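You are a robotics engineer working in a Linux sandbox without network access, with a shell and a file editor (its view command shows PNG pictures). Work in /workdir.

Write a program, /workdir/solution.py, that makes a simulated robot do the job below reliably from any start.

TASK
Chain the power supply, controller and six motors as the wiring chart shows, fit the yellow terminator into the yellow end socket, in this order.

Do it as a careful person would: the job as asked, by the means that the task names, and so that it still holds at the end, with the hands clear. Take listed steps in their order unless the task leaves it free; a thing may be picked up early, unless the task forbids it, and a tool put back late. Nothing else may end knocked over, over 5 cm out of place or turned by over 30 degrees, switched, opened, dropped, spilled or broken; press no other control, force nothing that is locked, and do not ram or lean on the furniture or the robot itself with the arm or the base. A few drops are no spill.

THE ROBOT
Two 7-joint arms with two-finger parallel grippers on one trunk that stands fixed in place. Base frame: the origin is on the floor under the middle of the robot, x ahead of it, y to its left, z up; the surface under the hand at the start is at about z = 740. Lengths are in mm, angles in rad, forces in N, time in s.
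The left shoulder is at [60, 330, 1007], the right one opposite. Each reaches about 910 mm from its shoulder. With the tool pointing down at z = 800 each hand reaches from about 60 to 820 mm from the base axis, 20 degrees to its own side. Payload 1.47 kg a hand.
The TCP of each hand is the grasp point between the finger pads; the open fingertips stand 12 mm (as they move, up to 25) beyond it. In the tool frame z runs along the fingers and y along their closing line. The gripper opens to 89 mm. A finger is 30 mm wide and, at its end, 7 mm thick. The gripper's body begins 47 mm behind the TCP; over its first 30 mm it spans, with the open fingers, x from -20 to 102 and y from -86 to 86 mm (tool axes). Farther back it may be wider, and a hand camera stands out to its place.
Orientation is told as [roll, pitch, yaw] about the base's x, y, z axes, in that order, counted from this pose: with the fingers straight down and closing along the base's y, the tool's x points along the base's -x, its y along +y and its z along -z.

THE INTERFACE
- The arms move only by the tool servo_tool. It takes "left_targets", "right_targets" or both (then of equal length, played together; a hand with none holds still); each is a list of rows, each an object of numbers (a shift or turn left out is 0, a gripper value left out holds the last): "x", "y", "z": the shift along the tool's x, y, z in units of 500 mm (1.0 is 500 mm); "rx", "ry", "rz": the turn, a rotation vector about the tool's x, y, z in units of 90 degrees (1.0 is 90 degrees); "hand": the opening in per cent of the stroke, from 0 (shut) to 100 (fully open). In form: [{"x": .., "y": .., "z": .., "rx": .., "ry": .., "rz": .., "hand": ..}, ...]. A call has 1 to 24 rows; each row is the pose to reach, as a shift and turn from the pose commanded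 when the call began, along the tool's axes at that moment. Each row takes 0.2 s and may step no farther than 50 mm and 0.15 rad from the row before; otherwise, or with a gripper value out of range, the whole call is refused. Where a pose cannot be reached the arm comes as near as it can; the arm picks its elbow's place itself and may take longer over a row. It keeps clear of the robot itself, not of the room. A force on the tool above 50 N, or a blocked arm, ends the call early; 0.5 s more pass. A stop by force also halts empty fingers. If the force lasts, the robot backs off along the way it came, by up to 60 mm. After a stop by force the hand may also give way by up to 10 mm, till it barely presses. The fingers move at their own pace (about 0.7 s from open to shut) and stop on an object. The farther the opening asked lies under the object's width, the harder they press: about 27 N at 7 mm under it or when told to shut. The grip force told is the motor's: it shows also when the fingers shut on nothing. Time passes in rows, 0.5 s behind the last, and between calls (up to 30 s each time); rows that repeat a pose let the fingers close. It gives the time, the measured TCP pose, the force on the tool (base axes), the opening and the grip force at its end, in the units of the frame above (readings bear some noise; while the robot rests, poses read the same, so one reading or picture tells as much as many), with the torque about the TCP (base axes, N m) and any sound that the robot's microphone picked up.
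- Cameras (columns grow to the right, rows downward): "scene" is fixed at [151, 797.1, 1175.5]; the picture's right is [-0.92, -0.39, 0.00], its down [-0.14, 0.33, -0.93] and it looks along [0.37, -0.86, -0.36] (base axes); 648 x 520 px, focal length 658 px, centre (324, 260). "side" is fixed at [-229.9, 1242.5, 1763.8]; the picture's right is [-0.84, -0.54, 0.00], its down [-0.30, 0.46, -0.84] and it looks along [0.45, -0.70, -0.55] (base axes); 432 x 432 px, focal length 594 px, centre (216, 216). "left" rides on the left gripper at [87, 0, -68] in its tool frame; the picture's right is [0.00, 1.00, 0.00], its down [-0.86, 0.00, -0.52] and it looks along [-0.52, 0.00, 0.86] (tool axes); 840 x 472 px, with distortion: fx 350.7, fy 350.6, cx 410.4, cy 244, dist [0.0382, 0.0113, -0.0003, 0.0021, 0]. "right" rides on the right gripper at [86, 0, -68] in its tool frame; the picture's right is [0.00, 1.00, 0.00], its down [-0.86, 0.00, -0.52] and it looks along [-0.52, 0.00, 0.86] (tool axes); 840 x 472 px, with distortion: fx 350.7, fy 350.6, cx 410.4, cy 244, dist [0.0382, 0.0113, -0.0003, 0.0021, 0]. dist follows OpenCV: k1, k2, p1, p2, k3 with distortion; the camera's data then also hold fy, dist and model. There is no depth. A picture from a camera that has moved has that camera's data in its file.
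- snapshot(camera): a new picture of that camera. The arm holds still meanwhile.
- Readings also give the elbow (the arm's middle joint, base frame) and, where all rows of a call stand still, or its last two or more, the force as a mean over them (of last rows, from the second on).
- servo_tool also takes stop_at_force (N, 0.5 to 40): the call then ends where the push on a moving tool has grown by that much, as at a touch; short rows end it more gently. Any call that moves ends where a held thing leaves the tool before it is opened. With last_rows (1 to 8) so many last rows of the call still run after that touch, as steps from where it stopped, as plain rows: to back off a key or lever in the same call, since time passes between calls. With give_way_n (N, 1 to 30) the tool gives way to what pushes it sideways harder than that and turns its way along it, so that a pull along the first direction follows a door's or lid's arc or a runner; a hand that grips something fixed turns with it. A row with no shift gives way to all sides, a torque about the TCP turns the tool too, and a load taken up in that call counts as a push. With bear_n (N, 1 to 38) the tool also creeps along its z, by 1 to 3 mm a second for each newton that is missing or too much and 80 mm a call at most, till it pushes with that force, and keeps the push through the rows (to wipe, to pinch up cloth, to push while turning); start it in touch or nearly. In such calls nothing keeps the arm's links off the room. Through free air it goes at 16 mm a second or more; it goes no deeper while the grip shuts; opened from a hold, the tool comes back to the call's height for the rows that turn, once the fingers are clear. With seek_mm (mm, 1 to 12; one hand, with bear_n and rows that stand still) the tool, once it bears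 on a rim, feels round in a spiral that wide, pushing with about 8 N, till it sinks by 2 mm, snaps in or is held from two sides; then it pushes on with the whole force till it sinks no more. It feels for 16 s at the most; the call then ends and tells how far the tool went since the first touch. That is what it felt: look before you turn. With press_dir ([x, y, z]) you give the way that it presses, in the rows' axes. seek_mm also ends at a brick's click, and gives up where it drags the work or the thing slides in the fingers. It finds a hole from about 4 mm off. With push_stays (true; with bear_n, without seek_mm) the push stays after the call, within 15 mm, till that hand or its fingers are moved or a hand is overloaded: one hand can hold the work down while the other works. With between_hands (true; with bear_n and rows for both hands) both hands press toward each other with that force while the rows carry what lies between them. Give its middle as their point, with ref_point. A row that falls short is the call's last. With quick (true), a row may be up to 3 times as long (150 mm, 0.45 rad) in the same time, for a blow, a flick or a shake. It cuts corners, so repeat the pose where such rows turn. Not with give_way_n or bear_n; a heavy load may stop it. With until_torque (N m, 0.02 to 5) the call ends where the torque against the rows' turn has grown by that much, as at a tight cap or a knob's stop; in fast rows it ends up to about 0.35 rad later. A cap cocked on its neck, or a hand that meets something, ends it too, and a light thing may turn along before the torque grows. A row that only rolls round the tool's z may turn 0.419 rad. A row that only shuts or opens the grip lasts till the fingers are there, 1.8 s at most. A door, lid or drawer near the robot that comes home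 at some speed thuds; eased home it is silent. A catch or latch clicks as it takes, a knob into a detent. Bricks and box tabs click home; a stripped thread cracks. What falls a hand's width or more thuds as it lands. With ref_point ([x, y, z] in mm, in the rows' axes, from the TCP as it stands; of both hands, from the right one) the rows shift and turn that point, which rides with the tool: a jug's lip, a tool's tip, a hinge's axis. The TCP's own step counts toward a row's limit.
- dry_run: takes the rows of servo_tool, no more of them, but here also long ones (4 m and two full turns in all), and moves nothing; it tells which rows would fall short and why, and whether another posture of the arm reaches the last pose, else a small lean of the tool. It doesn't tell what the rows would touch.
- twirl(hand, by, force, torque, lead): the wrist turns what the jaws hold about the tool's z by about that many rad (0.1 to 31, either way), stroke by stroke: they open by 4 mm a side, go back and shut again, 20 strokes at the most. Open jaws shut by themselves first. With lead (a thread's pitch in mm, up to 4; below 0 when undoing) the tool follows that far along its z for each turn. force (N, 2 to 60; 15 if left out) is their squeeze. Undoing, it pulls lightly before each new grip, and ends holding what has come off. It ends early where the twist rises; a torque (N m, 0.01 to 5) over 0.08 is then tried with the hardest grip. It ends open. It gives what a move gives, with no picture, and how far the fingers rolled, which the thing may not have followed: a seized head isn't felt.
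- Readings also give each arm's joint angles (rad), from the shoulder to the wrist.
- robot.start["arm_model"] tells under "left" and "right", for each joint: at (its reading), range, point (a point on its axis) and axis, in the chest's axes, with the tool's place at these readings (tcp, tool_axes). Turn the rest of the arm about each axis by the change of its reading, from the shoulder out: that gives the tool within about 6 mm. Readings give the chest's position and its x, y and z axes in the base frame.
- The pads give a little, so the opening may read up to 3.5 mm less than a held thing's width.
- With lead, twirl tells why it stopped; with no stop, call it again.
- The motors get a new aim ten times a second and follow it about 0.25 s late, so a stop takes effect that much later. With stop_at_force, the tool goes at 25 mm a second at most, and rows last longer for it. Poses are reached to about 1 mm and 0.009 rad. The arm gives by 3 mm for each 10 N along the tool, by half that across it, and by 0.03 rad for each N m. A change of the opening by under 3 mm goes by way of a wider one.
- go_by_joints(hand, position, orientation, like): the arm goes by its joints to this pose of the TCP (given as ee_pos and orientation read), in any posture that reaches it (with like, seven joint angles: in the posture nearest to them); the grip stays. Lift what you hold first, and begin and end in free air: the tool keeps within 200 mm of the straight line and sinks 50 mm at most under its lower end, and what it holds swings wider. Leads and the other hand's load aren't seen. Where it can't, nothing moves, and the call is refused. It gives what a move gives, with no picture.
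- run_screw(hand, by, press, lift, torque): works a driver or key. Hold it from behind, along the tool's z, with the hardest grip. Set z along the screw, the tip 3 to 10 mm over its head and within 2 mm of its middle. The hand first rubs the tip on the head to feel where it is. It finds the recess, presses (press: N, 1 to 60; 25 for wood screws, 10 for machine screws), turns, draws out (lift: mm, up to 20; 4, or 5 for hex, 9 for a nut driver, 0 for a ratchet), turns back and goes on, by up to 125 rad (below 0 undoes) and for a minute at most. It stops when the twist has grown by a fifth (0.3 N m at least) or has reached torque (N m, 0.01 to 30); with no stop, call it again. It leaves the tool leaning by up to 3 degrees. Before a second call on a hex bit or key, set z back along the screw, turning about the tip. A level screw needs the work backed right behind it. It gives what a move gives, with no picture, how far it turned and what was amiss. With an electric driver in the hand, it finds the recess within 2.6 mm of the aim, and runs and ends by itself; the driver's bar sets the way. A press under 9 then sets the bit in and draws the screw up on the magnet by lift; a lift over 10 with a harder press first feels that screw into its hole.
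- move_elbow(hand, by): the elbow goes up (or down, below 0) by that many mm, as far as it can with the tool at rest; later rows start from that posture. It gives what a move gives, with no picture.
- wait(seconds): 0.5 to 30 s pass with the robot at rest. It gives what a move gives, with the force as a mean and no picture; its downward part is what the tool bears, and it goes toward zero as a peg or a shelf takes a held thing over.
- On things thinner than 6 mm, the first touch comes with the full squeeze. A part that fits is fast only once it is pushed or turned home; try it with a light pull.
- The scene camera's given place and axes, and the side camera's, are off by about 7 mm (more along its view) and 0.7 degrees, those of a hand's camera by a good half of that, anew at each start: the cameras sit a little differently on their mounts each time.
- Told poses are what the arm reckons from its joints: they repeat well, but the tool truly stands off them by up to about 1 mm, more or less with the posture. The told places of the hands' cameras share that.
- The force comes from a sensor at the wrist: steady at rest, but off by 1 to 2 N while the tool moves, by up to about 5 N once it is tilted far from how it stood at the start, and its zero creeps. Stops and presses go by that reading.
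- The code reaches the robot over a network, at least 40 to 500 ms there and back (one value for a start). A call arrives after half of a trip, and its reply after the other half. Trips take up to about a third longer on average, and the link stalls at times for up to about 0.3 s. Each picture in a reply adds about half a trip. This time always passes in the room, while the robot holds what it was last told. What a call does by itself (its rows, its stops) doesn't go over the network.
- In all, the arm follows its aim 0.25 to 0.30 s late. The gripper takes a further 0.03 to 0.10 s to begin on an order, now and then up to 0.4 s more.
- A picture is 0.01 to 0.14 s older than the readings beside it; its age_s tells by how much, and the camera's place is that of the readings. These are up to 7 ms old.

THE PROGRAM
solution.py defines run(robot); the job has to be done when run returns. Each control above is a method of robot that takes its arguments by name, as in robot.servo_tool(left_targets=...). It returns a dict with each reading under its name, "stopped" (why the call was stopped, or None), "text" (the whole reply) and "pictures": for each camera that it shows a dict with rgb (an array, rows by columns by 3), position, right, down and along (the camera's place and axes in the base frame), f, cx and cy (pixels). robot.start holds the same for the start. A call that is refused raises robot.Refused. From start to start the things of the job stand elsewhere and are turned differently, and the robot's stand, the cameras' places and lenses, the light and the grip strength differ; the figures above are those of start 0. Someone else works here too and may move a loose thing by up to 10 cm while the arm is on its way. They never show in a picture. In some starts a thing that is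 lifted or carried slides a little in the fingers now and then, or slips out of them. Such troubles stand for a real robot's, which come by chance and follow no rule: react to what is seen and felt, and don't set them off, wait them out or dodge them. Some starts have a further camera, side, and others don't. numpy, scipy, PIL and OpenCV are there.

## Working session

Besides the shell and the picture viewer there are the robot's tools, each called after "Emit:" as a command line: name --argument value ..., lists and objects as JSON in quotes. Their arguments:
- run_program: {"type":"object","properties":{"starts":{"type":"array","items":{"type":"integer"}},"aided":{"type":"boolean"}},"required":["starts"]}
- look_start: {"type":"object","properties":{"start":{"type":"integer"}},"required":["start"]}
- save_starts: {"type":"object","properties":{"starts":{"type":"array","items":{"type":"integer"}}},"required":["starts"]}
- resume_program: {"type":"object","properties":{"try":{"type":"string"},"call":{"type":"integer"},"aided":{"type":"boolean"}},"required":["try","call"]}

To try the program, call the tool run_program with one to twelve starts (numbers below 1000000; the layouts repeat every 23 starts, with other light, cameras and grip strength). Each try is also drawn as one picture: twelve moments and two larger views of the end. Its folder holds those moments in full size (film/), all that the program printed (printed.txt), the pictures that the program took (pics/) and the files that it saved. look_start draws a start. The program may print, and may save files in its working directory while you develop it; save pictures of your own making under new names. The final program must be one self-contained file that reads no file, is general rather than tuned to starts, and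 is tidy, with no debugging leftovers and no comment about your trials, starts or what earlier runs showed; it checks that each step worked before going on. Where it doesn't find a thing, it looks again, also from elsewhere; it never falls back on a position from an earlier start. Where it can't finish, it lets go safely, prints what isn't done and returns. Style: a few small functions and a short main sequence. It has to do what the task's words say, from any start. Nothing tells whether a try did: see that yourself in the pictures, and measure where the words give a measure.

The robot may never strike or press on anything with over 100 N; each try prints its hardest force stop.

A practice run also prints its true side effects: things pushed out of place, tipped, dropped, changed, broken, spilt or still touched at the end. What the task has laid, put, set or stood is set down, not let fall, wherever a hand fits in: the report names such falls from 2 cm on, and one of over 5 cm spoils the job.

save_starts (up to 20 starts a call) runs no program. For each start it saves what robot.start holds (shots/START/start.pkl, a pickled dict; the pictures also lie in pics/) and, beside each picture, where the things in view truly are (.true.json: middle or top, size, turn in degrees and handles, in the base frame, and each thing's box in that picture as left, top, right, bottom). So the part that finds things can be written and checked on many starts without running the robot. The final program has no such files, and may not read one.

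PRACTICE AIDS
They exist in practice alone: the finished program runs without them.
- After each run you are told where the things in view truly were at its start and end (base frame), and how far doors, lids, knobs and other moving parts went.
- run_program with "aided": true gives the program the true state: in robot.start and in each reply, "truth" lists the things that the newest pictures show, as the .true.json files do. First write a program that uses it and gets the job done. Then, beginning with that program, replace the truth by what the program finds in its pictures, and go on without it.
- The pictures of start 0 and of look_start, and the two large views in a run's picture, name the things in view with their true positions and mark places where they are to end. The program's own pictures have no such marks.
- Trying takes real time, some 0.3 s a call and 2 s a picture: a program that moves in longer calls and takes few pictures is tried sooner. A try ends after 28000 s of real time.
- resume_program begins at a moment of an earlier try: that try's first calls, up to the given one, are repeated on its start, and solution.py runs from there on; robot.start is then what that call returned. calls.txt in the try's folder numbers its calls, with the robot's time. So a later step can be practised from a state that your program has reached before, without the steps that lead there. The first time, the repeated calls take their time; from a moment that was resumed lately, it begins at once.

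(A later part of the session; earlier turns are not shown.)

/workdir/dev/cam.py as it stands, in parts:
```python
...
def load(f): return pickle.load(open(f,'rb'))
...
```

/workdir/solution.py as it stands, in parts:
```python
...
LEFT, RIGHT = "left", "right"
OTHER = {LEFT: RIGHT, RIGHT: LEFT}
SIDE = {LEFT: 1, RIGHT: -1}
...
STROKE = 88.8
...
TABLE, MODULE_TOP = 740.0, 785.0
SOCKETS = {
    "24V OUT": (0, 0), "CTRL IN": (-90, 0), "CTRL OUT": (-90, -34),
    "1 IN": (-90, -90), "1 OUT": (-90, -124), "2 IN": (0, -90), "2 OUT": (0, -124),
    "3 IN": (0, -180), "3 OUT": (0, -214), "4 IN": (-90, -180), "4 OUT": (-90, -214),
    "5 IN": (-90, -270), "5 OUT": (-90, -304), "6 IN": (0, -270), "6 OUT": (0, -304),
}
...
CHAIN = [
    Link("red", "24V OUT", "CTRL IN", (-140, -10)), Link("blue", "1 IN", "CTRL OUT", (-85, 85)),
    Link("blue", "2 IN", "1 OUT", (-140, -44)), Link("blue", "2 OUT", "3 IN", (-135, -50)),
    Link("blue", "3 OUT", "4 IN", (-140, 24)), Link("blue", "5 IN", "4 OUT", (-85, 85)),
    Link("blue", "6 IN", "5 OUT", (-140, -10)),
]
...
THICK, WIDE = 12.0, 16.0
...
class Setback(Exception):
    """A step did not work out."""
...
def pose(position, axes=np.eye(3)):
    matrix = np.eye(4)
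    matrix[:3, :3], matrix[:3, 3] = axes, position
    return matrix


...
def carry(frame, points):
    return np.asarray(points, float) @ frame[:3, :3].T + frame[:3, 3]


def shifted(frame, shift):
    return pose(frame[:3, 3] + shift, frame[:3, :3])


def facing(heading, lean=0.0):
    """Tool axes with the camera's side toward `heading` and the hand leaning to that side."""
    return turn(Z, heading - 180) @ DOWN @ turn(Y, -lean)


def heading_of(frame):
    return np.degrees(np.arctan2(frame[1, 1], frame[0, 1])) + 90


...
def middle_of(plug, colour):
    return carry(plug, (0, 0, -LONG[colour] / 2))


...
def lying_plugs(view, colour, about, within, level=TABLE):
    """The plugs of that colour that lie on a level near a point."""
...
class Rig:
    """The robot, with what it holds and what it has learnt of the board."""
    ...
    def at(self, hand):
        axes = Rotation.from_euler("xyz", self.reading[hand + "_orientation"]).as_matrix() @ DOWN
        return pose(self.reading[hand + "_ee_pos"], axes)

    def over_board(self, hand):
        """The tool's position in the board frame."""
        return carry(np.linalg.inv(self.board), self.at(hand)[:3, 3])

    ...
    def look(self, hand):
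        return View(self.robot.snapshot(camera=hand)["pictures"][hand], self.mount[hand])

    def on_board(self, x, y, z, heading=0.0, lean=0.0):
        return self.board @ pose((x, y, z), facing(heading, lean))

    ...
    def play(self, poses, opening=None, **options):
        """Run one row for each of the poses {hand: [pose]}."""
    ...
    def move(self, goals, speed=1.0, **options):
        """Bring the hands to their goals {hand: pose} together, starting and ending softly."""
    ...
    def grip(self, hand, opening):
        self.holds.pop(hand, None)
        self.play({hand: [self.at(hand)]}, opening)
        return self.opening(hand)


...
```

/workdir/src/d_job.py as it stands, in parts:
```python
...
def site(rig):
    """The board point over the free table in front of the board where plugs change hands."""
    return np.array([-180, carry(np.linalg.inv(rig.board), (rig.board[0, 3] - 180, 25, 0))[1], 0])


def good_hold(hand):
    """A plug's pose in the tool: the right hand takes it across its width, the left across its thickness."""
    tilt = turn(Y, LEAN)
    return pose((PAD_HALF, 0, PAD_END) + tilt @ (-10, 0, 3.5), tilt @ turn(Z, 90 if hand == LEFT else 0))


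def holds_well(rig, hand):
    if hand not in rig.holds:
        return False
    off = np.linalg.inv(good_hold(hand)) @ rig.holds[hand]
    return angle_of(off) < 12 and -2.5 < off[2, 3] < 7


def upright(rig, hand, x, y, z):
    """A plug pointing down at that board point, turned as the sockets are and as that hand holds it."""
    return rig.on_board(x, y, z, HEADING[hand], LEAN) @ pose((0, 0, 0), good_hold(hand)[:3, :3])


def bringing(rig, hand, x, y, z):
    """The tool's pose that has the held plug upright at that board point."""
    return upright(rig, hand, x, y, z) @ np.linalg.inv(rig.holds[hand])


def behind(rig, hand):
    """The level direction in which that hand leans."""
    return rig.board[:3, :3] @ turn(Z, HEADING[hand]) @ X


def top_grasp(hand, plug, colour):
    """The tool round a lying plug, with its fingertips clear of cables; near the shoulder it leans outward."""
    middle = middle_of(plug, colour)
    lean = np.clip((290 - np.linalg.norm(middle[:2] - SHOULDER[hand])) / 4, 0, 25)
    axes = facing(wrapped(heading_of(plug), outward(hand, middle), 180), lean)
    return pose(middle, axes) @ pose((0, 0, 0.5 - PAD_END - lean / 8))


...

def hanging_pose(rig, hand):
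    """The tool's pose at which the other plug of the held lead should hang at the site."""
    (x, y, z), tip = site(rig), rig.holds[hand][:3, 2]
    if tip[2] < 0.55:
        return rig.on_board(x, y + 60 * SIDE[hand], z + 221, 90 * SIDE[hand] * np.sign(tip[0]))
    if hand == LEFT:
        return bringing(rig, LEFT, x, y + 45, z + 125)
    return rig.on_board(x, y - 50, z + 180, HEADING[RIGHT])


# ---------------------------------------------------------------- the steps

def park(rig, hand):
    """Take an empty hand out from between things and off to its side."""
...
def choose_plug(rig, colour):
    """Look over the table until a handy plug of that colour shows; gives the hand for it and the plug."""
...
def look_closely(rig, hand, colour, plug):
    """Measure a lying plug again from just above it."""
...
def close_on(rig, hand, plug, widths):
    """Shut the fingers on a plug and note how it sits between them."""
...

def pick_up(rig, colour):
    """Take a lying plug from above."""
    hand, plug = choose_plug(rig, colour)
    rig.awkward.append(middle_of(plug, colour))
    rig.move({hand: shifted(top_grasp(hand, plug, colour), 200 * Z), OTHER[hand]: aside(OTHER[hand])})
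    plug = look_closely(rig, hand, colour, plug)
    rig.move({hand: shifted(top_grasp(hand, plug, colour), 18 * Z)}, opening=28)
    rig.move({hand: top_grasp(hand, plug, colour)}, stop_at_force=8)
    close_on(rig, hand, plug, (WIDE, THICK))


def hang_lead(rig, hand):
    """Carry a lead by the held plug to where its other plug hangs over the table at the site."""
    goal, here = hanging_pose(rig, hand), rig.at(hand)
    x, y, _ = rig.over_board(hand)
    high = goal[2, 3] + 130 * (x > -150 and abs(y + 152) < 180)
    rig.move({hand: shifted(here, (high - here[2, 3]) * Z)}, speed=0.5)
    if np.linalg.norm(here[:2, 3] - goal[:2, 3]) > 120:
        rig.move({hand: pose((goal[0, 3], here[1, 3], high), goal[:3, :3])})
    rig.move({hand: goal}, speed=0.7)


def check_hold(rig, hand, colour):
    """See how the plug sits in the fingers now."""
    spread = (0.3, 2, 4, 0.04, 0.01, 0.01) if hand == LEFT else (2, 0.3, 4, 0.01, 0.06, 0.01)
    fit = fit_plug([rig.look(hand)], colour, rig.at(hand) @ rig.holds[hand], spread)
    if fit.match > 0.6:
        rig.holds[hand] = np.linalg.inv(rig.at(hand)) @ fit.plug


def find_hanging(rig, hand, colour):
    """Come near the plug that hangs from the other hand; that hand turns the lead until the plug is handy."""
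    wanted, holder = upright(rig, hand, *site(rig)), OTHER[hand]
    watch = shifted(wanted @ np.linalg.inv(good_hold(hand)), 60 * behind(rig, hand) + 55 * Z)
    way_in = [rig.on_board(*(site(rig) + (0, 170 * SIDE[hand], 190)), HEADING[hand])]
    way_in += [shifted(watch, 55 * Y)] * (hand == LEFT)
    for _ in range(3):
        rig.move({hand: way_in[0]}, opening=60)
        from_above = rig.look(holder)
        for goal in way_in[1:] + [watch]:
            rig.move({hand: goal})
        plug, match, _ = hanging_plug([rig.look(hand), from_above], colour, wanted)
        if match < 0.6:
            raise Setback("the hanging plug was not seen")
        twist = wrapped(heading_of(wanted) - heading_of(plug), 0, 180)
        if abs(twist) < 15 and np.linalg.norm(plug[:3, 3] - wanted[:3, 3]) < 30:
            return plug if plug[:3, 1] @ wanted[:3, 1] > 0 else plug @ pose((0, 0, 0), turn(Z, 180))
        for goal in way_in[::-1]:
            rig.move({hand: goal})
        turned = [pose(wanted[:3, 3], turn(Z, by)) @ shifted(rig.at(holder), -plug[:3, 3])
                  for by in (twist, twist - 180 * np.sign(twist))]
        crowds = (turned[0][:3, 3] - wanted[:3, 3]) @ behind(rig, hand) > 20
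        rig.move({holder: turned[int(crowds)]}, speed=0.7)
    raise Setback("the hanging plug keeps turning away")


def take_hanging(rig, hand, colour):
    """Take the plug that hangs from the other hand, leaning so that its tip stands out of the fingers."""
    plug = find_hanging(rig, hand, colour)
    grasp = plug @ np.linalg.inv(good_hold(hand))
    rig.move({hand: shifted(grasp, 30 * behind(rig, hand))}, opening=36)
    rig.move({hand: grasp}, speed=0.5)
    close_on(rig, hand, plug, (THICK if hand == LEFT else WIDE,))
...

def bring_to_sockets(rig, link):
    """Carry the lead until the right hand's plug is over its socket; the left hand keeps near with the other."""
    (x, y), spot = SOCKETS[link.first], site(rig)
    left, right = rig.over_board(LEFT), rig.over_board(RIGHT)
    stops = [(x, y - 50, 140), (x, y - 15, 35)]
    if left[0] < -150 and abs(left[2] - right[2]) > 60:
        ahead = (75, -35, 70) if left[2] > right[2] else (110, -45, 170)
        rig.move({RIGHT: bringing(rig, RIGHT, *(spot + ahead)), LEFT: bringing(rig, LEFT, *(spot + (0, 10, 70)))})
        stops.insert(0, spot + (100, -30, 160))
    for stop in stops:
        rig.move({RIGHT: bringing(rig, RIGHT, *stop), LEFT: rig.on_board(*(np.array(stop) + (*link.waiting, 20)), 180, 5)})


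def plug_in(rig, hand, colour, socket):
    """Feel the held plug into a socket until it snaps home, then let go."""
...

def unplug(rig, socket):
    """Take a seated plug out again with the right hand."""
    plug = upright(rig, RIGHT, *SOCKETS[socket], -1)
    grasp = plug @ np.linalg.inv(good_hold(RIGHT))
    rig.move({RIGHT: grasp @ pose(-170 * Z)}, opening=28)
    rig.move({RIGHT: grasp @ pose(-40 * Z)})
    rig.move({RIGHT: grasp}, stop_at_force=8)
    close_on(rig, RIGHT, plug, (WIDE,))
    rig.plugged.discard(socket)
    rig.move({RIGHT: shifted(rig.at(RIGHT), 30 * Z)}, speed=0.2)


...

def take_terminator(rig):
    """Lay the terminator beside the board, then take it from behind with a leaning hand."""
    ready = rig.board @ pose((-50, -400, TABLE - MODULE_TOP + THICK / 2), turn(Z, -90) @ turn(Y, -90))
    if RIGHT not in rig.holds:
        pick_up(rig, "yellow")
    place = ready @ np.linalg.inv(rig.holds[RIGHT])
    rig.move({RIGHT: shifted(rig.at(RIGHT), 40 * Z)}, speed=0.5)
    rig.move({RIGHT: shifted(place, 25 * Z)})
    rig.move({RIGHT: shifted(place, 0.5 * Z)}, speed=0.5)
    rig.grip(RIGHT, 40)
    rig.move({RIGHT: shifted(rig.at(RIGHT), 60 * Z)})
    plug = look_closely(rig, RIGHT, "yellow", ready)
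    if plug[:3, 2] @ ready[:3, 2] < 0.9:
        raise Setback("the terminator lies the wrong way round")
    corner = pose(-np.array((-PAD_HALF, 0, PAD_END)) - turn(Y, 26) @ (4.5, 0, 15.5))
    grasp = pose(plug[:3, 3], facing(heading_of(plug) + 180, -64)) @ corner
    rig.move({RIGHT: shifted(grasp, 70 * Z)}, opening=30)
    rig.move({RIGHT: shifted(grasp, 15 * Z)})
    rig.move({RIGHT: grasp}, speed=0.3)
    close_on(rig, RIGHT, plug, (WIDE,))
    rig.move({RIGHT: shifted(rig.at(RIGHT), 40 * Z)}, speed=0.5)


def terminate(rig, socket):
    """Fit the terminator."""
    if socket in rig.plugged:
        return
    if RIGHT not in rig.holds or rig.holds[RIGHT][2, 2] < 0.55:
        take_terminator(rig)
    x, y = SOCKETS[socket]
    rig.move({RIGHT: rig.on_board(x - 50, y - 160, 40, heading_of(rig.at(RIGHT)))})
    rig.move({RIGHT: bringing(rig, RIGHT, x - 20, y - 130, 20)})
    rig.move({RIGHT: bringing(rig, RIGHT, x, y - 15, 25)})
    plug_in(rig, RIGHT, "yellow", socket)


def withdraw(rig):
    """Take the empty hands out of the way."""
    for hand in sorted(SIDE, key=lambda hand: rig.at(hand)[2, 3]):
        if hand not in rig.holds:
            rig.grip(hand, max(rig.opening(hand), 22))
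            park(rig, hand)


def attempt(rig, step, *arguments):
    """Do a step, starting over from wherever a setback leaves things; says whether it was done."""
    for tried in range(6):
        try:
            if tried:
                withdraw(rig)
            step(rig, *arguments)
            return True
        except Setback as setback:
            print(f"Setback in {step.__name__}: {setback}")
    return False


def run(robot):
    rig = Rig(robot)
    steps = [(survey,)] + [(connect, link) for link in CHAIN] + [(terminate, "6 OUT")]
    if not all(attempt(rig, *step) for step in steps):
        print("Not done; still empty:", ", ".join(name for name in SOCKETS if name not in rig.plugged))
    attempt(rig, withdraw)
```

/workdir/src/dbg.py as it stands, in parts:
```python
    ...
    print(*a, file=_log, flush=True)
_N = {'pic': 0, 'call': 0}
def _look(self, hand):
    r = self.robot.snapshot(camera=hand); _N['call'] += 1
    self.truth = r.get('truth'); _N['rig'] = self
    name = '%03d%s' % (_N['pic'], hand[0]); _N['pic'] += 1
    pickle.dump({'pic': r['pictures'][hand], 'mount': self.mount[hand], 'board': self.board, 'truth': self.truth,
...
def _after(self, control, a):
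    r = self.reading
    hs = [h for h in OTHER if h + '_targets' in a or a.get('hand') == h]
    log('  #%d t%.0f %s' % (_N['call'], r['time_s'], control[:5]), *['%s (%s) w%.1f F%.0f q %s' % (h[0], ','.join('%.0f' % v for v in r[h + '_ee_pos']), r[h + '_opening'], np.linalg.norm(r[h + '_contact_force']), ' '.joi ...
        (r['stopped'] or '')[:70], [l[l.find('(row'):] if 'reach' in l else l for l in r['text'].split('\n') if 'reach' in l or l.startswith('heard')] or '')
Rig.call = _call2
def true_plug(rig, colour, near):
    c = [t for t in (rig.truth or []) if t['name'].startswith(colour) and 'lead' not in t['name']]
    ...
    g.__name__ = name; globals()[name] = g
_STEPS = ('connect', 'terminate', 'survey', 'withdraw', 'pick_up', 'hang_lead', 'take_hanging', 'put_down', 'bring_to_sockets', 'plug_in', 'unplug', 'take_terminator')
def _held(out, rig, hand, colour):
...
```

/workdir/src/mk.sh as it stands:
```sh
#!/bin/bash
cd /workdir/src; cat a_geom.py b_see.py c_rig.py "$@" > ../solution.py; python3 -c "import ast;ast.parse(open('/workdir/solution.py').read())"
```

```bash
cd /workdir; ls -la src; python3 - <<'E'
import json,glob,numpy as np
for n in range(23):
    allt={}
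    for g in glob.glob(f'shots/{n}/**/*.true.json',recursive=True):
        t=json.load(open(g)); t=t if isinstance(t,list) else t.get('things',t)
        for x in t:
            if 'centre' in x: allt[(x['name'],tuple(x['centre']))]=x
    if n==0: print(sorted(set(k[0] for k in allt)))
    y=[x for k,x in allt.items() if 'termin' in k[0]]
    print(n,[(x['name'],x['centre'],x.get('yaw'),x.get('tilt')) for x in y])
E
sed -n 560,600p runs/015_start19/log.txt | cut -c1-200
```

```text
total 92
drwxr-xr-x 2 agent agent  4096 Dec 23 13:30 .
drwxr-xr-x 9 agent agent  4096 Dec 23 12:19 ..
-rw-r--r-- 1 agent agent  3372 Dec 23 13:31 a_geom.py
-rw-r--r-- 1 agent agent 11108 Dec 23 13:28 b_see.py
-rw-r--r-- 1 agent agent  4988 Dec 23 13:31 c_rig.py
-rw-r--r-- 1 agent agent 17018 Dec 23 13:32 d_job.py
-rw-r--r-- 1 agent agent 14975 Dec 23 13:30 d_job_v1.py
-rw-r--r-- 1 agent agent  4414 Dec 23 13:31 dbg.py
-rw-r--r-- 1 agent agent  1972 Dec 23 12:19 e7.py
-rw-r--r-- 1 agent agent   274 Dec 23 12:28 e8.py
-rw-r--r-- 1 agent agent   822 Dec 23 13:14 e9.py
-rwxr-xr-x 1 agent agent   155 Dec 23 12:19 mk.sh
['blue lead', 'blue plug', 'red lead', 'red plug']
0 []
1 []
2 []
3 []
4 []
5 []
6 []
7 []
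8 []
9 []
10 []
11 []
12 []
13 []
14 []
15 []
16 []
17 []
18 []
19 []
20 []
21 []
22 []
  #423 t936 move_ r (307,-145,974) w60.0 F1 q 0.3 -0.6 0.3 2.5 0.2 1.2 2.1  ['1']
   pic 072l
  #425 t940 servo r (306,-47,873) w60.0 F1 q 0.7 -0.3 0.1 2.8 1.1 0.5 1.3  
   pic 073r
hang off [-2.5 -2.1  3.5] blue at [304.   22.4 798.5] yaw -3 tilt 3 match 93
  #427 t942 servo r (303,-20,821) w36.0 F0 q 0.8 -0.1 0.1 2.7 1.7 0.4 0.9  
  #428 t944 servo r (303,9,821) w36.0 F1 q 0.8 -0.0 0.1 2.6 1.7 0.4 0.9  
  #429 t945 servo r (302,10,821) w15.9 F0 q 0.8 -0.0 0.1 2.6 1.7 0.4 0.9  
   pic 074r
held right off [ 0.3  0.1 -0. ] rot [ 0.1 -2.4 -0. ] blue at [303.3  22.1 798.8] yaw -3 tilt 6 match 97
>> put_down left #430
  #431 t948 servo l (307,115,907) w15.9 F1 q 0.6 -0.6 -0.0 2.8 0.5 0.7 -1.3 r (307,-31,818) w15.3 F1 q 0.8 -0.1 0.1 2.7 1.4 0.4 1.1  
  #432 t950 servo l (307,115,791) w15.9 F0 q 0.9 -0.2 -0.2 2.9 1.0 0.3 -1.8 r (307,-30,818) w2.4 F1 q 0.8 -0.1 0.1 2.7 1.4 0.4 1.1  
SETBACK the plug slipped out of the right hand
>> withdraw #432
  #433 t952 servo r (307,-30,818) w22.5 F1 q 0.8 -0.1 0.1 2.7 1.4 0.4 1.1  
  #434 t954 servo r (306,-60,864) w22.5 F1 q 0.7 -0.3 0.0 2.8 1.0 0.5 1.4  
  #435 t956 servo r (308,-121,915) w22.5 F1 q 0.5 -0.6 -0.0 2.9 0.7 0.8 1.5  
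  #436 t958 servo r (307,-189,1000) w22.5 F1 q 0.2 -0.7 0.2 2.5 0.1 1.3 1.9  
  #437 t962 go_by r (400,-400,1080) w22.5 F1 q -0.1 -0.4 -0.1 2.1 -0.0 1.4 -0.2  
>> connect 6 IN #437
>> hang_lead left #437
  #438 t966 servo l (307,115,1006) w15.9 F1 q 0.5 -0.7 -0.0 2.6 0.4 1.1 -1.2  
  #439 t969 servo l (306,84,1006) w15.9 F0 q 0.5 -0.5 0.3 2.4 0.1 1.2 -0.9  
>> take_hanging right blue #439
  #440 t974 servo r (307,-145,975) w60.3 F1 q -0.2 -0.7 0.7 2.5 0.4 1.3 1.8  
  #441 t975 move_ r (307,-145,975) w60.3 F1 q 0.2 -0.6 0.4 2.5 0.2 1.2 2.0  ['1']
   pic 075l
  #443 t978 servo r (307,-46,872) w60.3 F1 q 0.6 -0.3 0.1 2.8 1.1 0.5 1.3  
   pic 076r
hang off [-1.6  1.1  9.1] blue at [304.9  25.4 804.1] yaw -4 tilt 4 match 92
  #445 t981 servo r (304,-18,825) w36.3 F1 q 0.7 -0.1 0.2 2.7 1.7 0.4 0.9  
  #446 t983 servo r (303,12,827) w36.3 F0 q 0.7 -0.0 0.2 2.6 1.8 0.3 0.9  
  #447 t984 servo r (303,12,827) w15.9 F0 q 0.7 -0.0 0.2 2.6 1.8 0.3 0.9  
   pic 077r
held right off [0.5 0.1 1. ] rot [ 0.3 -2.7 -0.1] blue at [304.2  24.8 804. ] yaw -3 tilt 7 match 97
>> put_down left #448
  #449 t987 servo l (307,115,907) w15.9 F1 q 0.6 -0.6 -0.0 2.8 0.5 0.7 -1.3 r (307,-31,825) w15.9 F1 q 0.7 -0.1 0.2 2.7 1.3 0.4 1.2  
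  #450 t990 servo l (307,116,790) w15.9 F0 q 0.9 -0.2 -0.2 2.9 1.0 0.3 -1.8 r (307,-30,820) w15.9 F0 q 0.7 -0.1 0.2 2.7 1.4 0.4 1.1  
  #451 t991 servo l (307,114,777) w15.9 F1 q 0.9 -0.1 -0.2 2.8 1.1 0.3 -1.9  
  #452 t992 servo l (307,115,777) w36.0 F1 q 0.9 -0.1 -0.2 2.8 1.1 0.3 -1.9  
```

```bash
cd /workdir/src; cp d_job.py d_job_v2.py; python3 - <<'E'
s=open('d_job.py').read()
def rep(a,b,n=1):
    global s
    assert s.count(a)==n,(s.count(a),a)
    s=s.replace(a,b)
def between(a,b,new):
    global s
    i=s.index(a); j=s.index(b,i)
    s=s[:i]+new+s[j:]

between('def hanging_pose(','# ---------------------------------------------------------------- the steps','''def holds_crosswise(rig, hand):
    return rig.holds[hand][2, 2] < 0.55


def trailing(rig, hand, out, z, lean=0.0):
    """The tool's pose, that far out from the site, at which the held plug's lead leaves toward the other hand."""
    sense = np.sign(rig.holds[hand][0, 2])
    return rig.on_board(*(site(rig) + (0, out * SIDE[hand], z)), 90 * SIDE[hand] * sense, lean * sense)


def keeping(rig, hand, out, z):
    """The tool's pose, that far out from the site, at which a hand keeps the lead while the other one works."""
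    if holds_crosswise(rig, hand):
        return trailing(rig, hand, out + 22, z + 70)
    return bringing(rig, hand, *(site(rig) + (0, out * SIDE[hand], z)))


def hanging_pose(rig, hand):
    """The tool's pose at which the other plug of the held lead should hang at the site."""
    if holds_crosswise(rig, hand):
        return trailing(rig, hand, 60, 221)
    return keeping(rig, LEFT, 45, 125) if hand == LEFT else trailing(rig, RIGHT, 50, 180)


def waiting_pose(rig, link, spot):
    """Where the left hand stays while the right hand has the lead's other plug at that board point."""
    return rig.on_board(*(np.array(spot) + (*link.waiting, 20)), 180, 5)


''')

between('def pick_up(','def hang_lead(','''def take_lying(rig, hand, colour, plug):
    """Take a lying plug from above."""
    rig.move({hand: shifted(top_grasp(hand, plug, colour), 200 * Z)})
    plug = look_closely(rig, hand, colour, plug)
    rig.move({hand: shifted(top_grasp(hand, plug, colour), 18 * Z)}, opening=28)
    rig.move({hand: top_grasp(hand, plug, colour)}, stop_at_force=8)
    close_on(rig, hand, plug, (WIDE, THICK))


def pick_up(rig, colour):
    """Take the handiest plug of that colour from the table."""
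    hand, plug = choose_plug(rig, colour)
    rig.awkward.append(middle_of(plug, colour))
    park(rig, OTHER[hand])
    take_lying(rig, hand, colour, plug)


''')

rep('''        if match < 0.6:
            raise Setback("the hanging plug was not seen")
''','''        if match < 0.6:
            raise Setback("the hanging plug was not seen")
        if -plug[2, 2] < np.cos(np.radians(20)):
            raise Setback("the plug hangs askew")
''')
rep('''        crowds = (turned[0][:3, 3] - wanted[:3, 3]) @ behind(rig, hand) > 20
''','''        crowds = (carry(turned[0], -120 * Z) - wanted[:3, 3]) @ behind(rig, hand) > 20
''')

between('''    check_hold(rig, hand, colour)


def put_down(''','def bring_to_sockets(','''    check_hold(rig, hand, colour)
    if not holds_well(rig, hand):
        rig.grip(hand, 36)
        raise Setback(f"the plug sits awry in the {hand} hand")


def take_trailing(rig, hand, colour):
    """Draw the free plug of the other hand's lead over the table until it lies there, and take it from above."""
    keeper, spot = OTHER[hand], carry(rig.board, site(rig) + (0, 75 * SIDE[hand], TABLE - MODULE_TOP))
    rig.move({keeper: shifted(hanging_pose(rig, keeper), 110 * SIDE[hand] * Y)})
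    rig.move({keeper: shifted(rig.at(keeper), -55 * Z)}, speed=0.5)
    rig.move({keeper: keeping(rig, keeper, 45, 0)}, speed=0.5)
    rig.move({hand: rig.on_board(*(site(rig) + (0, 190 * SIDE[hand], 200)), 90 * SIDE[hand], -10)}, opening=STROKE)
    plugs = lying_plugs(rig.look(hand), colour, spot, 90)
    if not plugs:
        raise Setback("the lead's free plug was not found on the table")
    take_lying(rig, hand, colour, min(plugs, key=lambda plug: np.linalg.norm(plug[:3, 3] - spot)))


def take_free_end(rig, hand, colour):
    """Take the free plug of the other hand's lead: in the air if it hangs well, else from the table."""
    hang_lead(rig, OTHER[hand])
    try:
        take_hanging(rig, hand, colour)
    except Setback as setback:
        if list(rig.holds) != [OTHER[hand]]:
            raise
        print(f"Taking the plug from the table instead: {setback}")
        withdraw(rig)
        take_trailing(rig, hand, colour)


def put_down(rig, hand):
    """Draw the lead straight, then lay this hand's plug on the table while the other hand keeps its own."""
    keeper, lowest = OTHER[hand], min(rig.over_board(each)[2] for each in SIDE)
    if rig.over_board(RIGHT)[0] > -120 and lowest > 0:
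        rig.move({each: shifted(rig.at(each), (140 - lowest) * Z) for each in SIDE})
    rig.move({hand: trailing(rig, hand, 135, 180), keeper: keeping(rig, keeper, 45, 100)})
    rig.move({hand: trailing(rig, hand, 150, 180)}, speed=0.3)
    low = trailing(rig, hand, 108 - 18 * SIDE[hand], TABLE - MODULE_TOP + 37, 22)
    rig.move({hand: shifted(low, 14 * Z), keeper: keeping(rig, keeper, 27 + 18 * SIDE[hand], 0)})
    rig.play({hand: [low]}, stop_at_force=5)
    clear = trailing(rig, hand, 170, 200)
    rig.grip(hand, 36)
    rig.move({hand: shifted(low, 40 * Z)})
    rig.move({hand: clear})


def take_both_ends(rig, colour):
    """Pass a lead from hand to hand until each holds one of its plugs ready for a socket."""
    for _ in range(12):
        awry = [hand for hand in rig.holds if not holds_well(rig, hand)]
        if not rig.holds:
            pick_up(rig, colour)
        elif len(rig.holds) == 1:
            take_free_end(rig, LEFT if RIGHT in rig.holds else RIGHT, colour)
        elif awry:
            put_down(rig, awry[-1])
        else:
            return
    raise Setback("the plugs do not sit well in the fingers")


''')
rep('''LEFT: rig.on_board(*(np.array(stop) + (*link.waiting, 20)), 180, 5)})''','''LEFT: waiting_pose(rig, link, stop)})''')
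rep('''        check_hold(rig, hand, colour)
        rig.move({hand: bringing(rig, hand, *((x, y) + depth * back), 13)}, speed=0.5)
''','''        check_hold(rig, hand, colour)
        if colour != "yellow" and not holds_well(rig, hand):
            raise Setback(f"the plug has slid in the {hand} hand")
        rig.move({hand: bringing(rig, hand, *((x, y) + depth * back), 13)}, speed=0.5)
''')
between('def unplug(','def take_terminator(','''def unplug(rig, link):
    """Take a link's first plug out again with the right hand."""
    if LEFT in rig.holds:
        rig.move({LEFT: waiting_pose(rig, link, (*SOCKETS[link.first], 35))})
    plug = upright(rig, RIGHT, *SOCKETS[link.first], -1)
    grasp = plug @ np.linalg.inv(good_hold(RIGHT))
    rig.move({RIGHT: grasp @ pose(-170 * Z)}, opening=28)
    rig.move({RIGHT: grasp @ pose(-40 * Z)})
    rig.move({RIGHT: grasp}, stop_at_force=8)
    close_on(rig, RIGHT, plug, (WIDE,))
    rig.plugged.discard(link.first)
    rig.move({RIGHT: shifted(rig.at(RIGHT), 30 * Z)}, speed=0.2)
    check_hold(rig, RIGHT, link.colour)


def connect(rig, link):
    """Join two sockets by a lead."""
    if link.second in rig.plugged:
        return
    if link.first in rig.plugged and not holds_well(rig, LEFT):
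        unplug(rig, link)
    if link.first not in rig.plugged:
        take_both_ends(rig, link.colour)
        bring_to_sockets(rig, link)
        plug_in(rig, RIGHT, link.colour, link.first)
    x, y = SOCKETS[link.second]
    rig.move({LEFT: bringing(rig, LEFT, x - 20, y, 35)})
    plug_in(rig, LEFT, link.colour, link.second)


''')
rep('facing(heading_of(plug) + 180, -64)','facing(heading_of(plug), -64)')
rep('''    rig.move({RIGHT: shifted(grasp, 15 * Z)})
    rig.move({RIGHT: grasp}, speed=0.3)
''','''    rig.move({RIGHT: shifted(grasp, 25 * Z)}, speed=0.5)
    rig.move({RIGHT: grasp}, stop_at_force=8)
''')
rep('if RIGHT not in rig.holds or rig.holds[RIGHT][2, 2] < 0.55:','if RIGHT not in rig.holds or holds_crosswise(rig, RIGHT):')
rep('''def attempt(''','''def let_go(rig):
    """Lower what is still held until it touches, and take the hands away."""
    for hand in sorted(rig.holds, key=lambda hand: rig.at(hand)[2, 3]):
        with suppress(Setback):
            rig.move({hand: shifted(rig.at(hand), (TABLE + 30 - rig.at(hand)[2, 3]) * Z)}, stop_at_force=5)
        rig.grip(hand, 26)
        park(rig, hand)
    withdraw(rig)


def attempt(''')
rep('attempt(rig, withdraw)','attempt(rig, let_go)')
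open('d_job.py','w').write(s)

d=open('dbg.py').read()
d=d.replace("""[l[l.find('(row'):] if 'reach' in l else l for l in r['text'].split('\\n') if 'reach' in l or l.startswith('heard')] or '')""",
"""[l[l.find('(row'):] if 'reach' in l else l for l in r['text'].split('\\n') if '(row' in l and 'reach' in l or l.startswith('heard')] or '')
    pickle.dump((_N['call'], self.board, self.mount, dict(self.holds), set(self.plugged), list(self.awkward)), _states); _states.flush()""")
d=d.replace("_N = {'pic': 0, 'call': 0}","_N = {'pic': 0, 'call': 0}\n_states = open('states.bin', 'wb')\ndef print(*a, _p=print, **k):\n    if 'file' not in k: _p('PRINT', *a, file=_log, flush=True)\n    _p(*a, **k)")
d=d.replace("'unplug', 'take_terminator')","'unplug', 'take_terminator', 'take_trailing', 'take_lying', 'let_go')")
open('dbg.py','w').write(d)
E
cat > x_test.py <<'E'

def run(robot):
    rig = Rig(robot)
    attempt(rig, survey)
    y = round((rig.board[1, 3] - 32) / 50); x = round((rig.board[0, 3] - 437) / 50)
    if (x, y) == (5, 1):      # 17: lead on edge
        rig.plugged |= {"24V OUT", "CTRL IN"}
        attempt(rig, connect, CHAIN[1])
    if (x, y) == (1, 1):      # 0: slip
        attempt(rig, connect, CHAIN[0])
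    attempt(rig, terminate, "6 OUT")
    attempt(rig, let_go)
E
./mk.sh d_job.py dbg.py x_test.py; python3 -m pyflakes ../solution.py 2>/dev/null | head
```

```text
(no output)
```

Emit:
run_program --starts '[0,17,15,12,19,5]' --aided true

```text
start 0: the program ran to its end; ended at 279 s after 146 calls; force stops 0; side effects: none; picture: runs/016_start0/film.png
truly, at the start (base frame, mm): red lead middle [529.0, 323.0, 743.0]; red plug middle [417.0, 313.0, 746.0], turned -85.0 degrees; red plug middle [641.0, 333.0, 746.0], turned -85.0 degrees; blue lead middle [383.0, 193.0, 743.0]; blue plug middle [286.0, 248.0, 746.0], turned -120.0 degrees; blue plug middle [478.0, 134.0, 746.0], turned -124.0 degrees; blue lead middle [526.0, 259.0, 743.0]; blue plug middle [419.0, 225.0, 746.0], turned -73.0 degrees; blue plug middle [632.0, 291.0, 746.0], turned -73.0 degrees; blue lead middle [477.0, 160.0, 743.0]; blue plug middle [369.0, 179.0, 746.0], turned -110.0 degrees; blue plug middle [588.0, 164.0, 746.0], turned -82.0 degrees; blue lead middle [520.0, -308.0, 743.0]; blue plug middle [411.0, -285.0, 746.0], turned -100.0 degrees; blue plug middle [630.0, -329.0, 746.0], turned -97.0 degrees; blue lead middle [531.0, -311.0, 744.0]
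truly, at the end (base frame, mm): red lead middle [448.0, 101.0, 833.0]; red plug middle [396.0, 82.0, 793.0], turned 180.0 degrees; red plug middle [487.0, 81.0, 793.0], turned -178.0 degrees; blue lead middle [383.0, 193.0, 743.0]; blue plug middle [286.0, 248.0, 746.0], turned -120.0 degrees; blue plug middle [478.0, 134.0, 746.0], turned -124.0 degrees; blue lead middle [526.0, 259.0, 743.0]; blue plug middle [419.0, 225.0, 746.0], turned -73.0 degrees; blue plug middle [632.0, 291.0, 746.0], turned -73.0 degrees; blue lead middle [477.0, 160.0, 743.0]; blue plug middle [369.0, 179.0, 746.0], turned -110.0 degrees; blue plug middle [588.0, 164.0, 746.0], turned -82.0 degrees; blue lead middle [520.0, -308.0, 743.0]; blue plug middle [411.0, -285.0, 746.0], turned -100.0 degrees; blue plug middle [630.0, -329.0, 746.0], turned -97.0 degrees; blue lead middle [531.0, -312.0, 745.0]
Setback in terminate: a move was cut short: stopped in row 3 (right hand): the force on the tool changed by as much as was asked; the commanded pose now lies on the row's line, as far along as the tool got

start 17: the program ran to its end; ended at 2881 s after 1235 calls; force stops 2, the hardest at 55 N; side effects: none; picture: runs/016_start17/film.png
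truly, at the start (base frame, mm): red lead middle [685.0, 307.0, 743.0]; red plug middle [584.0, 358.0, 746.0], turned -117.0 degrees; red plug middle [785.0, 256.0, 746.0], turned -117.0 degrees; blue lead middle [606.0, 258.0, 743.0]; blue plug middle [495.0, 253.0, 746.0], turned -87.0 degrees; blue plug middle [717.0, 264.0, 746.0], turned -87.0 degrees; blue lead middle [605.0, 223.0, 743.0]; blue plug middle [494.0, 217.0, 746.0], turned -87.0 degrees; blue plug middle [717.0, 228.0, 746.0], turned -87.0 degrees; blue lead middle [656.0, 167.0, 743.0]; blue plug middle [546.0, 149.0, 746.0], turned -81.0 degrees; blue plug middle [766.0, 185.0, 746.0], turned -81.0 degrees; blue lead middle [720.0, -300.0, 743.0]; blue plug middle [610.0, -319.0, 746.0], turned -79.0 degrees; blue plug middle [831.0, -284.0, 746.0], turned -81.0 degrees; blue lead middle [595.0, -296.0, 747.0]
truly, at the end (base frame, mm): red lead middle [685.0, 307.0, 743.0]; red plug middle [584.0, 358.0, 746.0], turned -117.0 degrees; red plug middle [785.0, 256.0, 746.0], turned -117.0 degrees; blue lead middle [606.0, 258.0, 743.0]; blue plug middle [495.0, 253.0, 746.0], turned -87.0 degrees; blue plug middle [717.0, 264.0, 746.0], turned -87.0 degrees; blue lead middle [605.0, 223.0, 743.0]; blue plug middle [494.0, 217.0, 746.0], turned -87.0 degrees; blue plug middle [717.0, 228.0, 746.0], turned -87.0 degrees; blue lead middle [656.0, 167.0, 743.0]; blue plug middle [546.0, 149.0, 746.0], turned -81.0 degrees; blue plug middle [766.0, 185.0, 746.0], turned -81.0 degrees; blue lead middle [701.0, -300.0, 743.0]; blue plug middle [591.0, -316.0, 746.0], turned -80.0 degrees; blue plug middle [812.0, -287.0, 746.0], turned -83.0 degrees; blue lead middle [666.0, -261.0, 775.0]
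: a move fell short
Taking the plug from the table instead: a move fell short
Taking the plug from the table instead: a move fell short
Setback in connect: the plugs do not sit well in the fingers
Taking the plug from the table instead: a move fell short
Taking the plug from the table instead: a move fell short
Taking the plug from the table instead: a move fell short
Taking the plug from the table instead: a move fell short
Taking the plug from the table instead: a move fell short
Taking the plug from the table instead: a move fell short
Setback in connect: the plugs do not sit well in the fingers
Taking the plug from the table instead: a move fell short
Taking the plug from the table instead: a move fell short
Taking the plug from the table instead: a move fell short
Taking the plug from the table instead: a move fell short
Taking the plug from the table instead: a move fell short
Taking the plug from the table instead: a move fell short
Setback in connect: the plugs do not sit well in the fingers
Taking the plug from the table instead: a move fell short
Taking the plug from the table instead: a move fell short
Taking the plug from the table instead: a move fell short
Taking the plug from the table instead: a move fell short
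Taking the plug from the table instead: a move fell short
Taking the plug from the table instead: a move fell short
Setback in connect: the plugs do not sit well in the fingers
Taking the plug from the table instead: a move fell short
Taking the plug from the table instead: a move fell short
Taking the plug from the table instead: a move fell short
Taking the plug from the table instead: a move fell short
Taking the plug from the table instead: a move fell short
Taking the plug from the table instead: a move fell short
Setback in connect: the plugs do not sit well in the fingers
Setback in terminate: a move was cut short: stopped in row 19 (right hand): the force on the tool passed its limit at 54 N (the readings are from after the stop); the commanded pose is now the measured one
Setback in terminate: a move was cut short: stopped in row 10 (right hand): the force on the tool passed its limit at 55 N (the readings are from after the stop); the commanded pose is now the measured one
Setback in terminate: the plug slipped out of the left hand
Setback in terminate: the yellow plug is no longer where it lay
Setback in terminate: the right fingers shut to 0.0 mm, which is not a plug
Setback in terminate: the plug did not snap into 6 OUT

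start 15: the program ran to its end; ended at 181 s after 91 calls; force stops 0; side effects: none; picture: runs/016_start15/film.png
truly, at the start (base frame, mm): red lead middle [477.0, 302.0, 743.0]; red plug middle [371.0, 266.0, 746.0], turned -72.0 degrees; red plug middle [584.0, 336.0, 746.0], turned -72.0 degrees; blue lead middle [337.0, 227.0, 743.0]; blue plug middle [226.0, 216.0, 746.0], turned -84.0 degrees; blue plug middle [448.0, 237.0, 746.0], turned -84.0 degrees; blue lead middle [431.0, 180.0, 743.0]; blue plug middle [321.0, 160.0, 746.0], turned -80.0 degrees; blue plug middle [541.0, 199.0, 746.0], turned -80.0 degrees; blue lead middle [511.0, 143.0, 743.0]; blue plug middle [404.0, 113.0, 746.0], turned -74.0 degrees; blue plug middle [618.0, 173.0, 746.0], turned -74.0 degrees; blue lead middle [506.0, -373.0, 743.0]; blue plug middle [401.0, -337.0, 746.0], turned -109.0 degrees; blue plug middle [612.0, -409.0, 746.0], turned -109.0 degrees; blue lead middle [451.0, -436.0, 743.0]
truly, at the end (base frame, mm): red lead middle [477.0, 302.0, 743.0]; red plug middle [371.0, 266.0, 746.0], turned -72.0 degrees; red plug middle [584.0, 336.0, 746.0], turned -72.0 degrees; blue lead middle [337.0, 227.0, 743.0]; blue plug middle [226.0, 216.0, 746.0], turned -84.0 degrees; blue plug middle [448.0, 237.0, 746.0], turned -84.0 degrees; blue lead middle [431.0, 180.0, 743.0]; blue plug middle [321.0, 160.0, 746.0], turned -80.0 degrees; blue plug middle [541.0, 199.0, 746.0], turned -80.0 degrees; blue lead middle [511.0, 143.0, 743.0]; blue plug middle [404.0, 113.0, 746.0], turned -74.0 degrees; blue plug middle [618.0, 173.0, 746.0], turned -74.0 degrees; blue lead middle [506.0, -373.0, 743.0]; blue plug middle [401.0, -337.0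, 746.0], turned -109.0 degrees; blue plug middle [612.0, -409.0, 746.0], turned -109.0 degrees; blue lead middle [451.0, -436.0, 743.0]
Setback in terminate: a move fell short
Setback in terminate: a move fell short
Setback in terminate: a move fell short
Setback in terminate: a move fell short
Setback in terminate: a move fell short
Setback in terminate: a move fell short

start 12: the program ran to its end; ended at 145 s after 62 calls; force stops 0; side effects: none; picture: runs/016_start12/film.png
truly, at the start (base frame, mm): red lead middle [495.0, 408.0, 743.0]; red plug middle [383.0, 420.0, 746.0], turned -96.0 degrees; red plug middle [607.0, 395.0, 746.0], turned -96.0 degrees; blue lead middle [465.0, 355.0, 743.0]; blue plug middle [354.0, 370.0, 746.0], turned -98.0 degrees; blue plug middle [575.0, 339.0, 746.0], turned -98.0 degrees; blue lead middle [457.0, 305.0, 743.0]; blue plug middle [349.0, 329.0, 746.0], turned -102.0 degrees; blue plug middle [566.0, 281.0, 746.0], turned -102.0 degrees; blue lead middle [374.0, 300.0, 743.0]; blue plug middle [274.0, 349.0, 746.0], turned -116.0 degrees; blue plug middle [474.0, 251.0, 746.0], turned -116.0 degrees; blue lead middle [384.0, -189.0, 743.0]; blue plug middle [272.0, -188.0, 746.0], turned -91.0 degrees; blue plug middle [495.0, -192.0, 746.0], turned -91.0 degrees; blue lead middle [352.0, -281.0, 743.0]
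truly, at the end (base frame, mm): red lead middle [495.0, 408.0, 743.0]; red plug middle [383.0, 420.0, 746.0], turned -96.0 degrees; red plug middle [607.0, 395.0, 746.0], turned -96.0 degrees; blue lead middle [465.0, 355.0, 743.0]; blue plug middle [354.0, 370.0, 746.0], turned -98.0 degrees; blue plug middle [575.0, 339.0, 746.0], turned -98.0 degrees; blue lead middle [457.0, 305.0, 743.0]; blue plug middle [349.0, 329.0, 746.0], turned -102.0 degrees; blue plug middle [566.0, 281.0, 746.0], turned -102.0 degrees; blue lead middle [374.0, 300.0, 743.0]; blue plug middle [274.0, 349.0, 746.0], turned -116.0 degrees; blue plug middle [474.0, 251.0, 746.0], turned -116.0 degrees; blue lead middle [384.0, -189.0, 743.0]; blue plug middle [272.0, -188.0, 746.0], turned -91.0 degrees; blue plug middle [495.0, -192.0, 746.0], turned -91.0 degrees; blue lead middle [352.0, -281.0, 743.0]

start 19: the program ran to its end; ended at 146 s after 58 calls; force stops 0; side effects: none; picture: runs/016_start19/film.png
truly, at the start (base frame, mm): red lead middle [403.0, 491.0, 743.0]; red plug middle [298.0, 450.0, 746.0], turned -69.0 degrees; red plug middle [508.0, 532.0, 746.0], turned -69.0 degrees; blue lead middle [535.0, 435.0, 743.0]; blue plug middle [428.0, 407.0, 746.0], turned -75.0 degrees; blue plug middle [643.0, 463.0, 746.0], turned -75.0 degrees; blue lead middle [477.0, 391.0, 743.0]; blue plug middle [367.0, 369.0, 746.0], turned -79.0 degrees; blue plug middle [586.0, 411.0, 746.0], turned -79.0 degrees; blue lead middle [400.0, 340.0, 743.0]; blue plug middle [291.0, 364.0, 746.0], turned -102.0 degrees; blue plug middle [508.0, 316.0, 746.0], turned -102.0 degrees; blue lead middle [396.0, -155.0, 745.0]; blue plug middle [284.0, -150.0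, 746.0], turned -94.0 degrees; blue plug middle [507.0, -153.0, 747.0], turned -85.0 degrees; blue lead middle [502.0, -174.0, 743.0]
truly, at the end (base frame, mm): red lead middle [403.0, 491.0, 743.0]; red plug middle [298.0, 450.0, 746.0], turned -69.0 degrees; red plug middle [508.0, 532.0, 746.0], turned -69.0 degrees; blue lead middle [535.0, 435.0, 743.0]; blue plug middle [428.0, 407.0, 746.0], turned -75.0 degrees; blue plug middle [643.0, 463.0, 746.0], turned -75.0 degrees; blue lead middle [477.0, 391.0, 743.0]; blue plug middle [367.0, 369.0, 746.0], turned -79.0 degrees; blue plug middle [586.0, 411.0, 746.0], turned -79.0 degrees; blue lead middle [400.0, 340.0, 743.0]; blue plug middle [291.0, 364.0, 746.0], turned -102.0 degrees; blue plug middle [508.0, 316.0, 746.0], turned -102.0 degrees; blue lead middle [396.0, -155.0, 745.0]; blue plug middle [284.0, -150.0, 746.0], turned -94.0 degrees; blue plug middle [507.0, -153.0, 747.0], turned -85.0 degrees; blue lead middle [502.0, -174.0, 743.0]

start 5: the program ran to its end; ended at 202 s after 87 calls; force stops 0; side effects: none; picture: runs/016_start5/film.png
truly, at the start (base frame, mm): red lead middle [610.0, 415.0, 743.0]; red plug middle [498.0, 403.0, 746.0], turned -84.0 degrees; red plug middle [722.0, 425.0, 746.0], turned -84.0 degrees; blue lead middle [682.0, 347.0, 743.0]; blue plug middle [571.0, 339.0, 746.0], turned -86.0 degrees; blue plug middle [793.0, 355.0, 746.0], turned -86.0 degrees; blue lead middle [579.0, 264.0, 743.0]; blue plug middle [468.0, 278.0, 746.0], turned -97.0 degrees; blue plug middle [690.0, 249.0, 746.0], turned -97.0 degrees; blue lead middle [581.0, 186.0, 743.0]; blue plug middle [470.0, 171.0, 746.0], turned -82.0 degrees; blue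 plug middle [691.0, 201.0, 746.0], turned -82.0 degrees; blue lead middle [685.0, -294.0, 743.0]; blue plug middle [581.0, -256.0, 746.0], turned -110.0 degrees; blue plug middle [790.0, -332.0, 746.0], turned -110.0 degrees; blue lead middle [550.0, -312.0, 743.0]
truly, at the end (base frame, mm): red lead middle [610.0, 415.0, 743.0]; red plug middle [498.0, 403.0, 746.0], turned -84.0 degrees; red plug middle [722.0, 425.0, 746.0], turned -84.0 degrees; blue lead middle [682.0, 347.0, 743.0]; blue plug middle [571.0, 339.0, 746.0], turned -86.0 degrees; blue plug middle [793.0, 355.0, 746.0], turned -86.0 degrees; blue lead middle [579.0, 264.0, 743.0]; blue plug middle [468.0, 278.0, 746.0], turned -97.0 degrees; blue plug middle [690.0, 249.0, 746.0], turned -97.0 degrees; blue lead middle [581.0, 186.0, 743.0]; blue plug middle [470.0, 171.0, 746.0], turned -82.0 degrees; blue plug middle [691.0, 201.0, 746.0], turned -82.0 degrees; blue lead middle [687.0, -294.0, 743.0]; blue plug middle [582.0, -256.0, 746.0], turned -110.0 degrees; blue plug middle [791.0, -333.0, 746.0], turned -111.0 degrees; blue lead middle [550.0, -312.0, 743.0]
Setback in terminate: the right fingers shut to 0.0 mm, which is not a plug
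```

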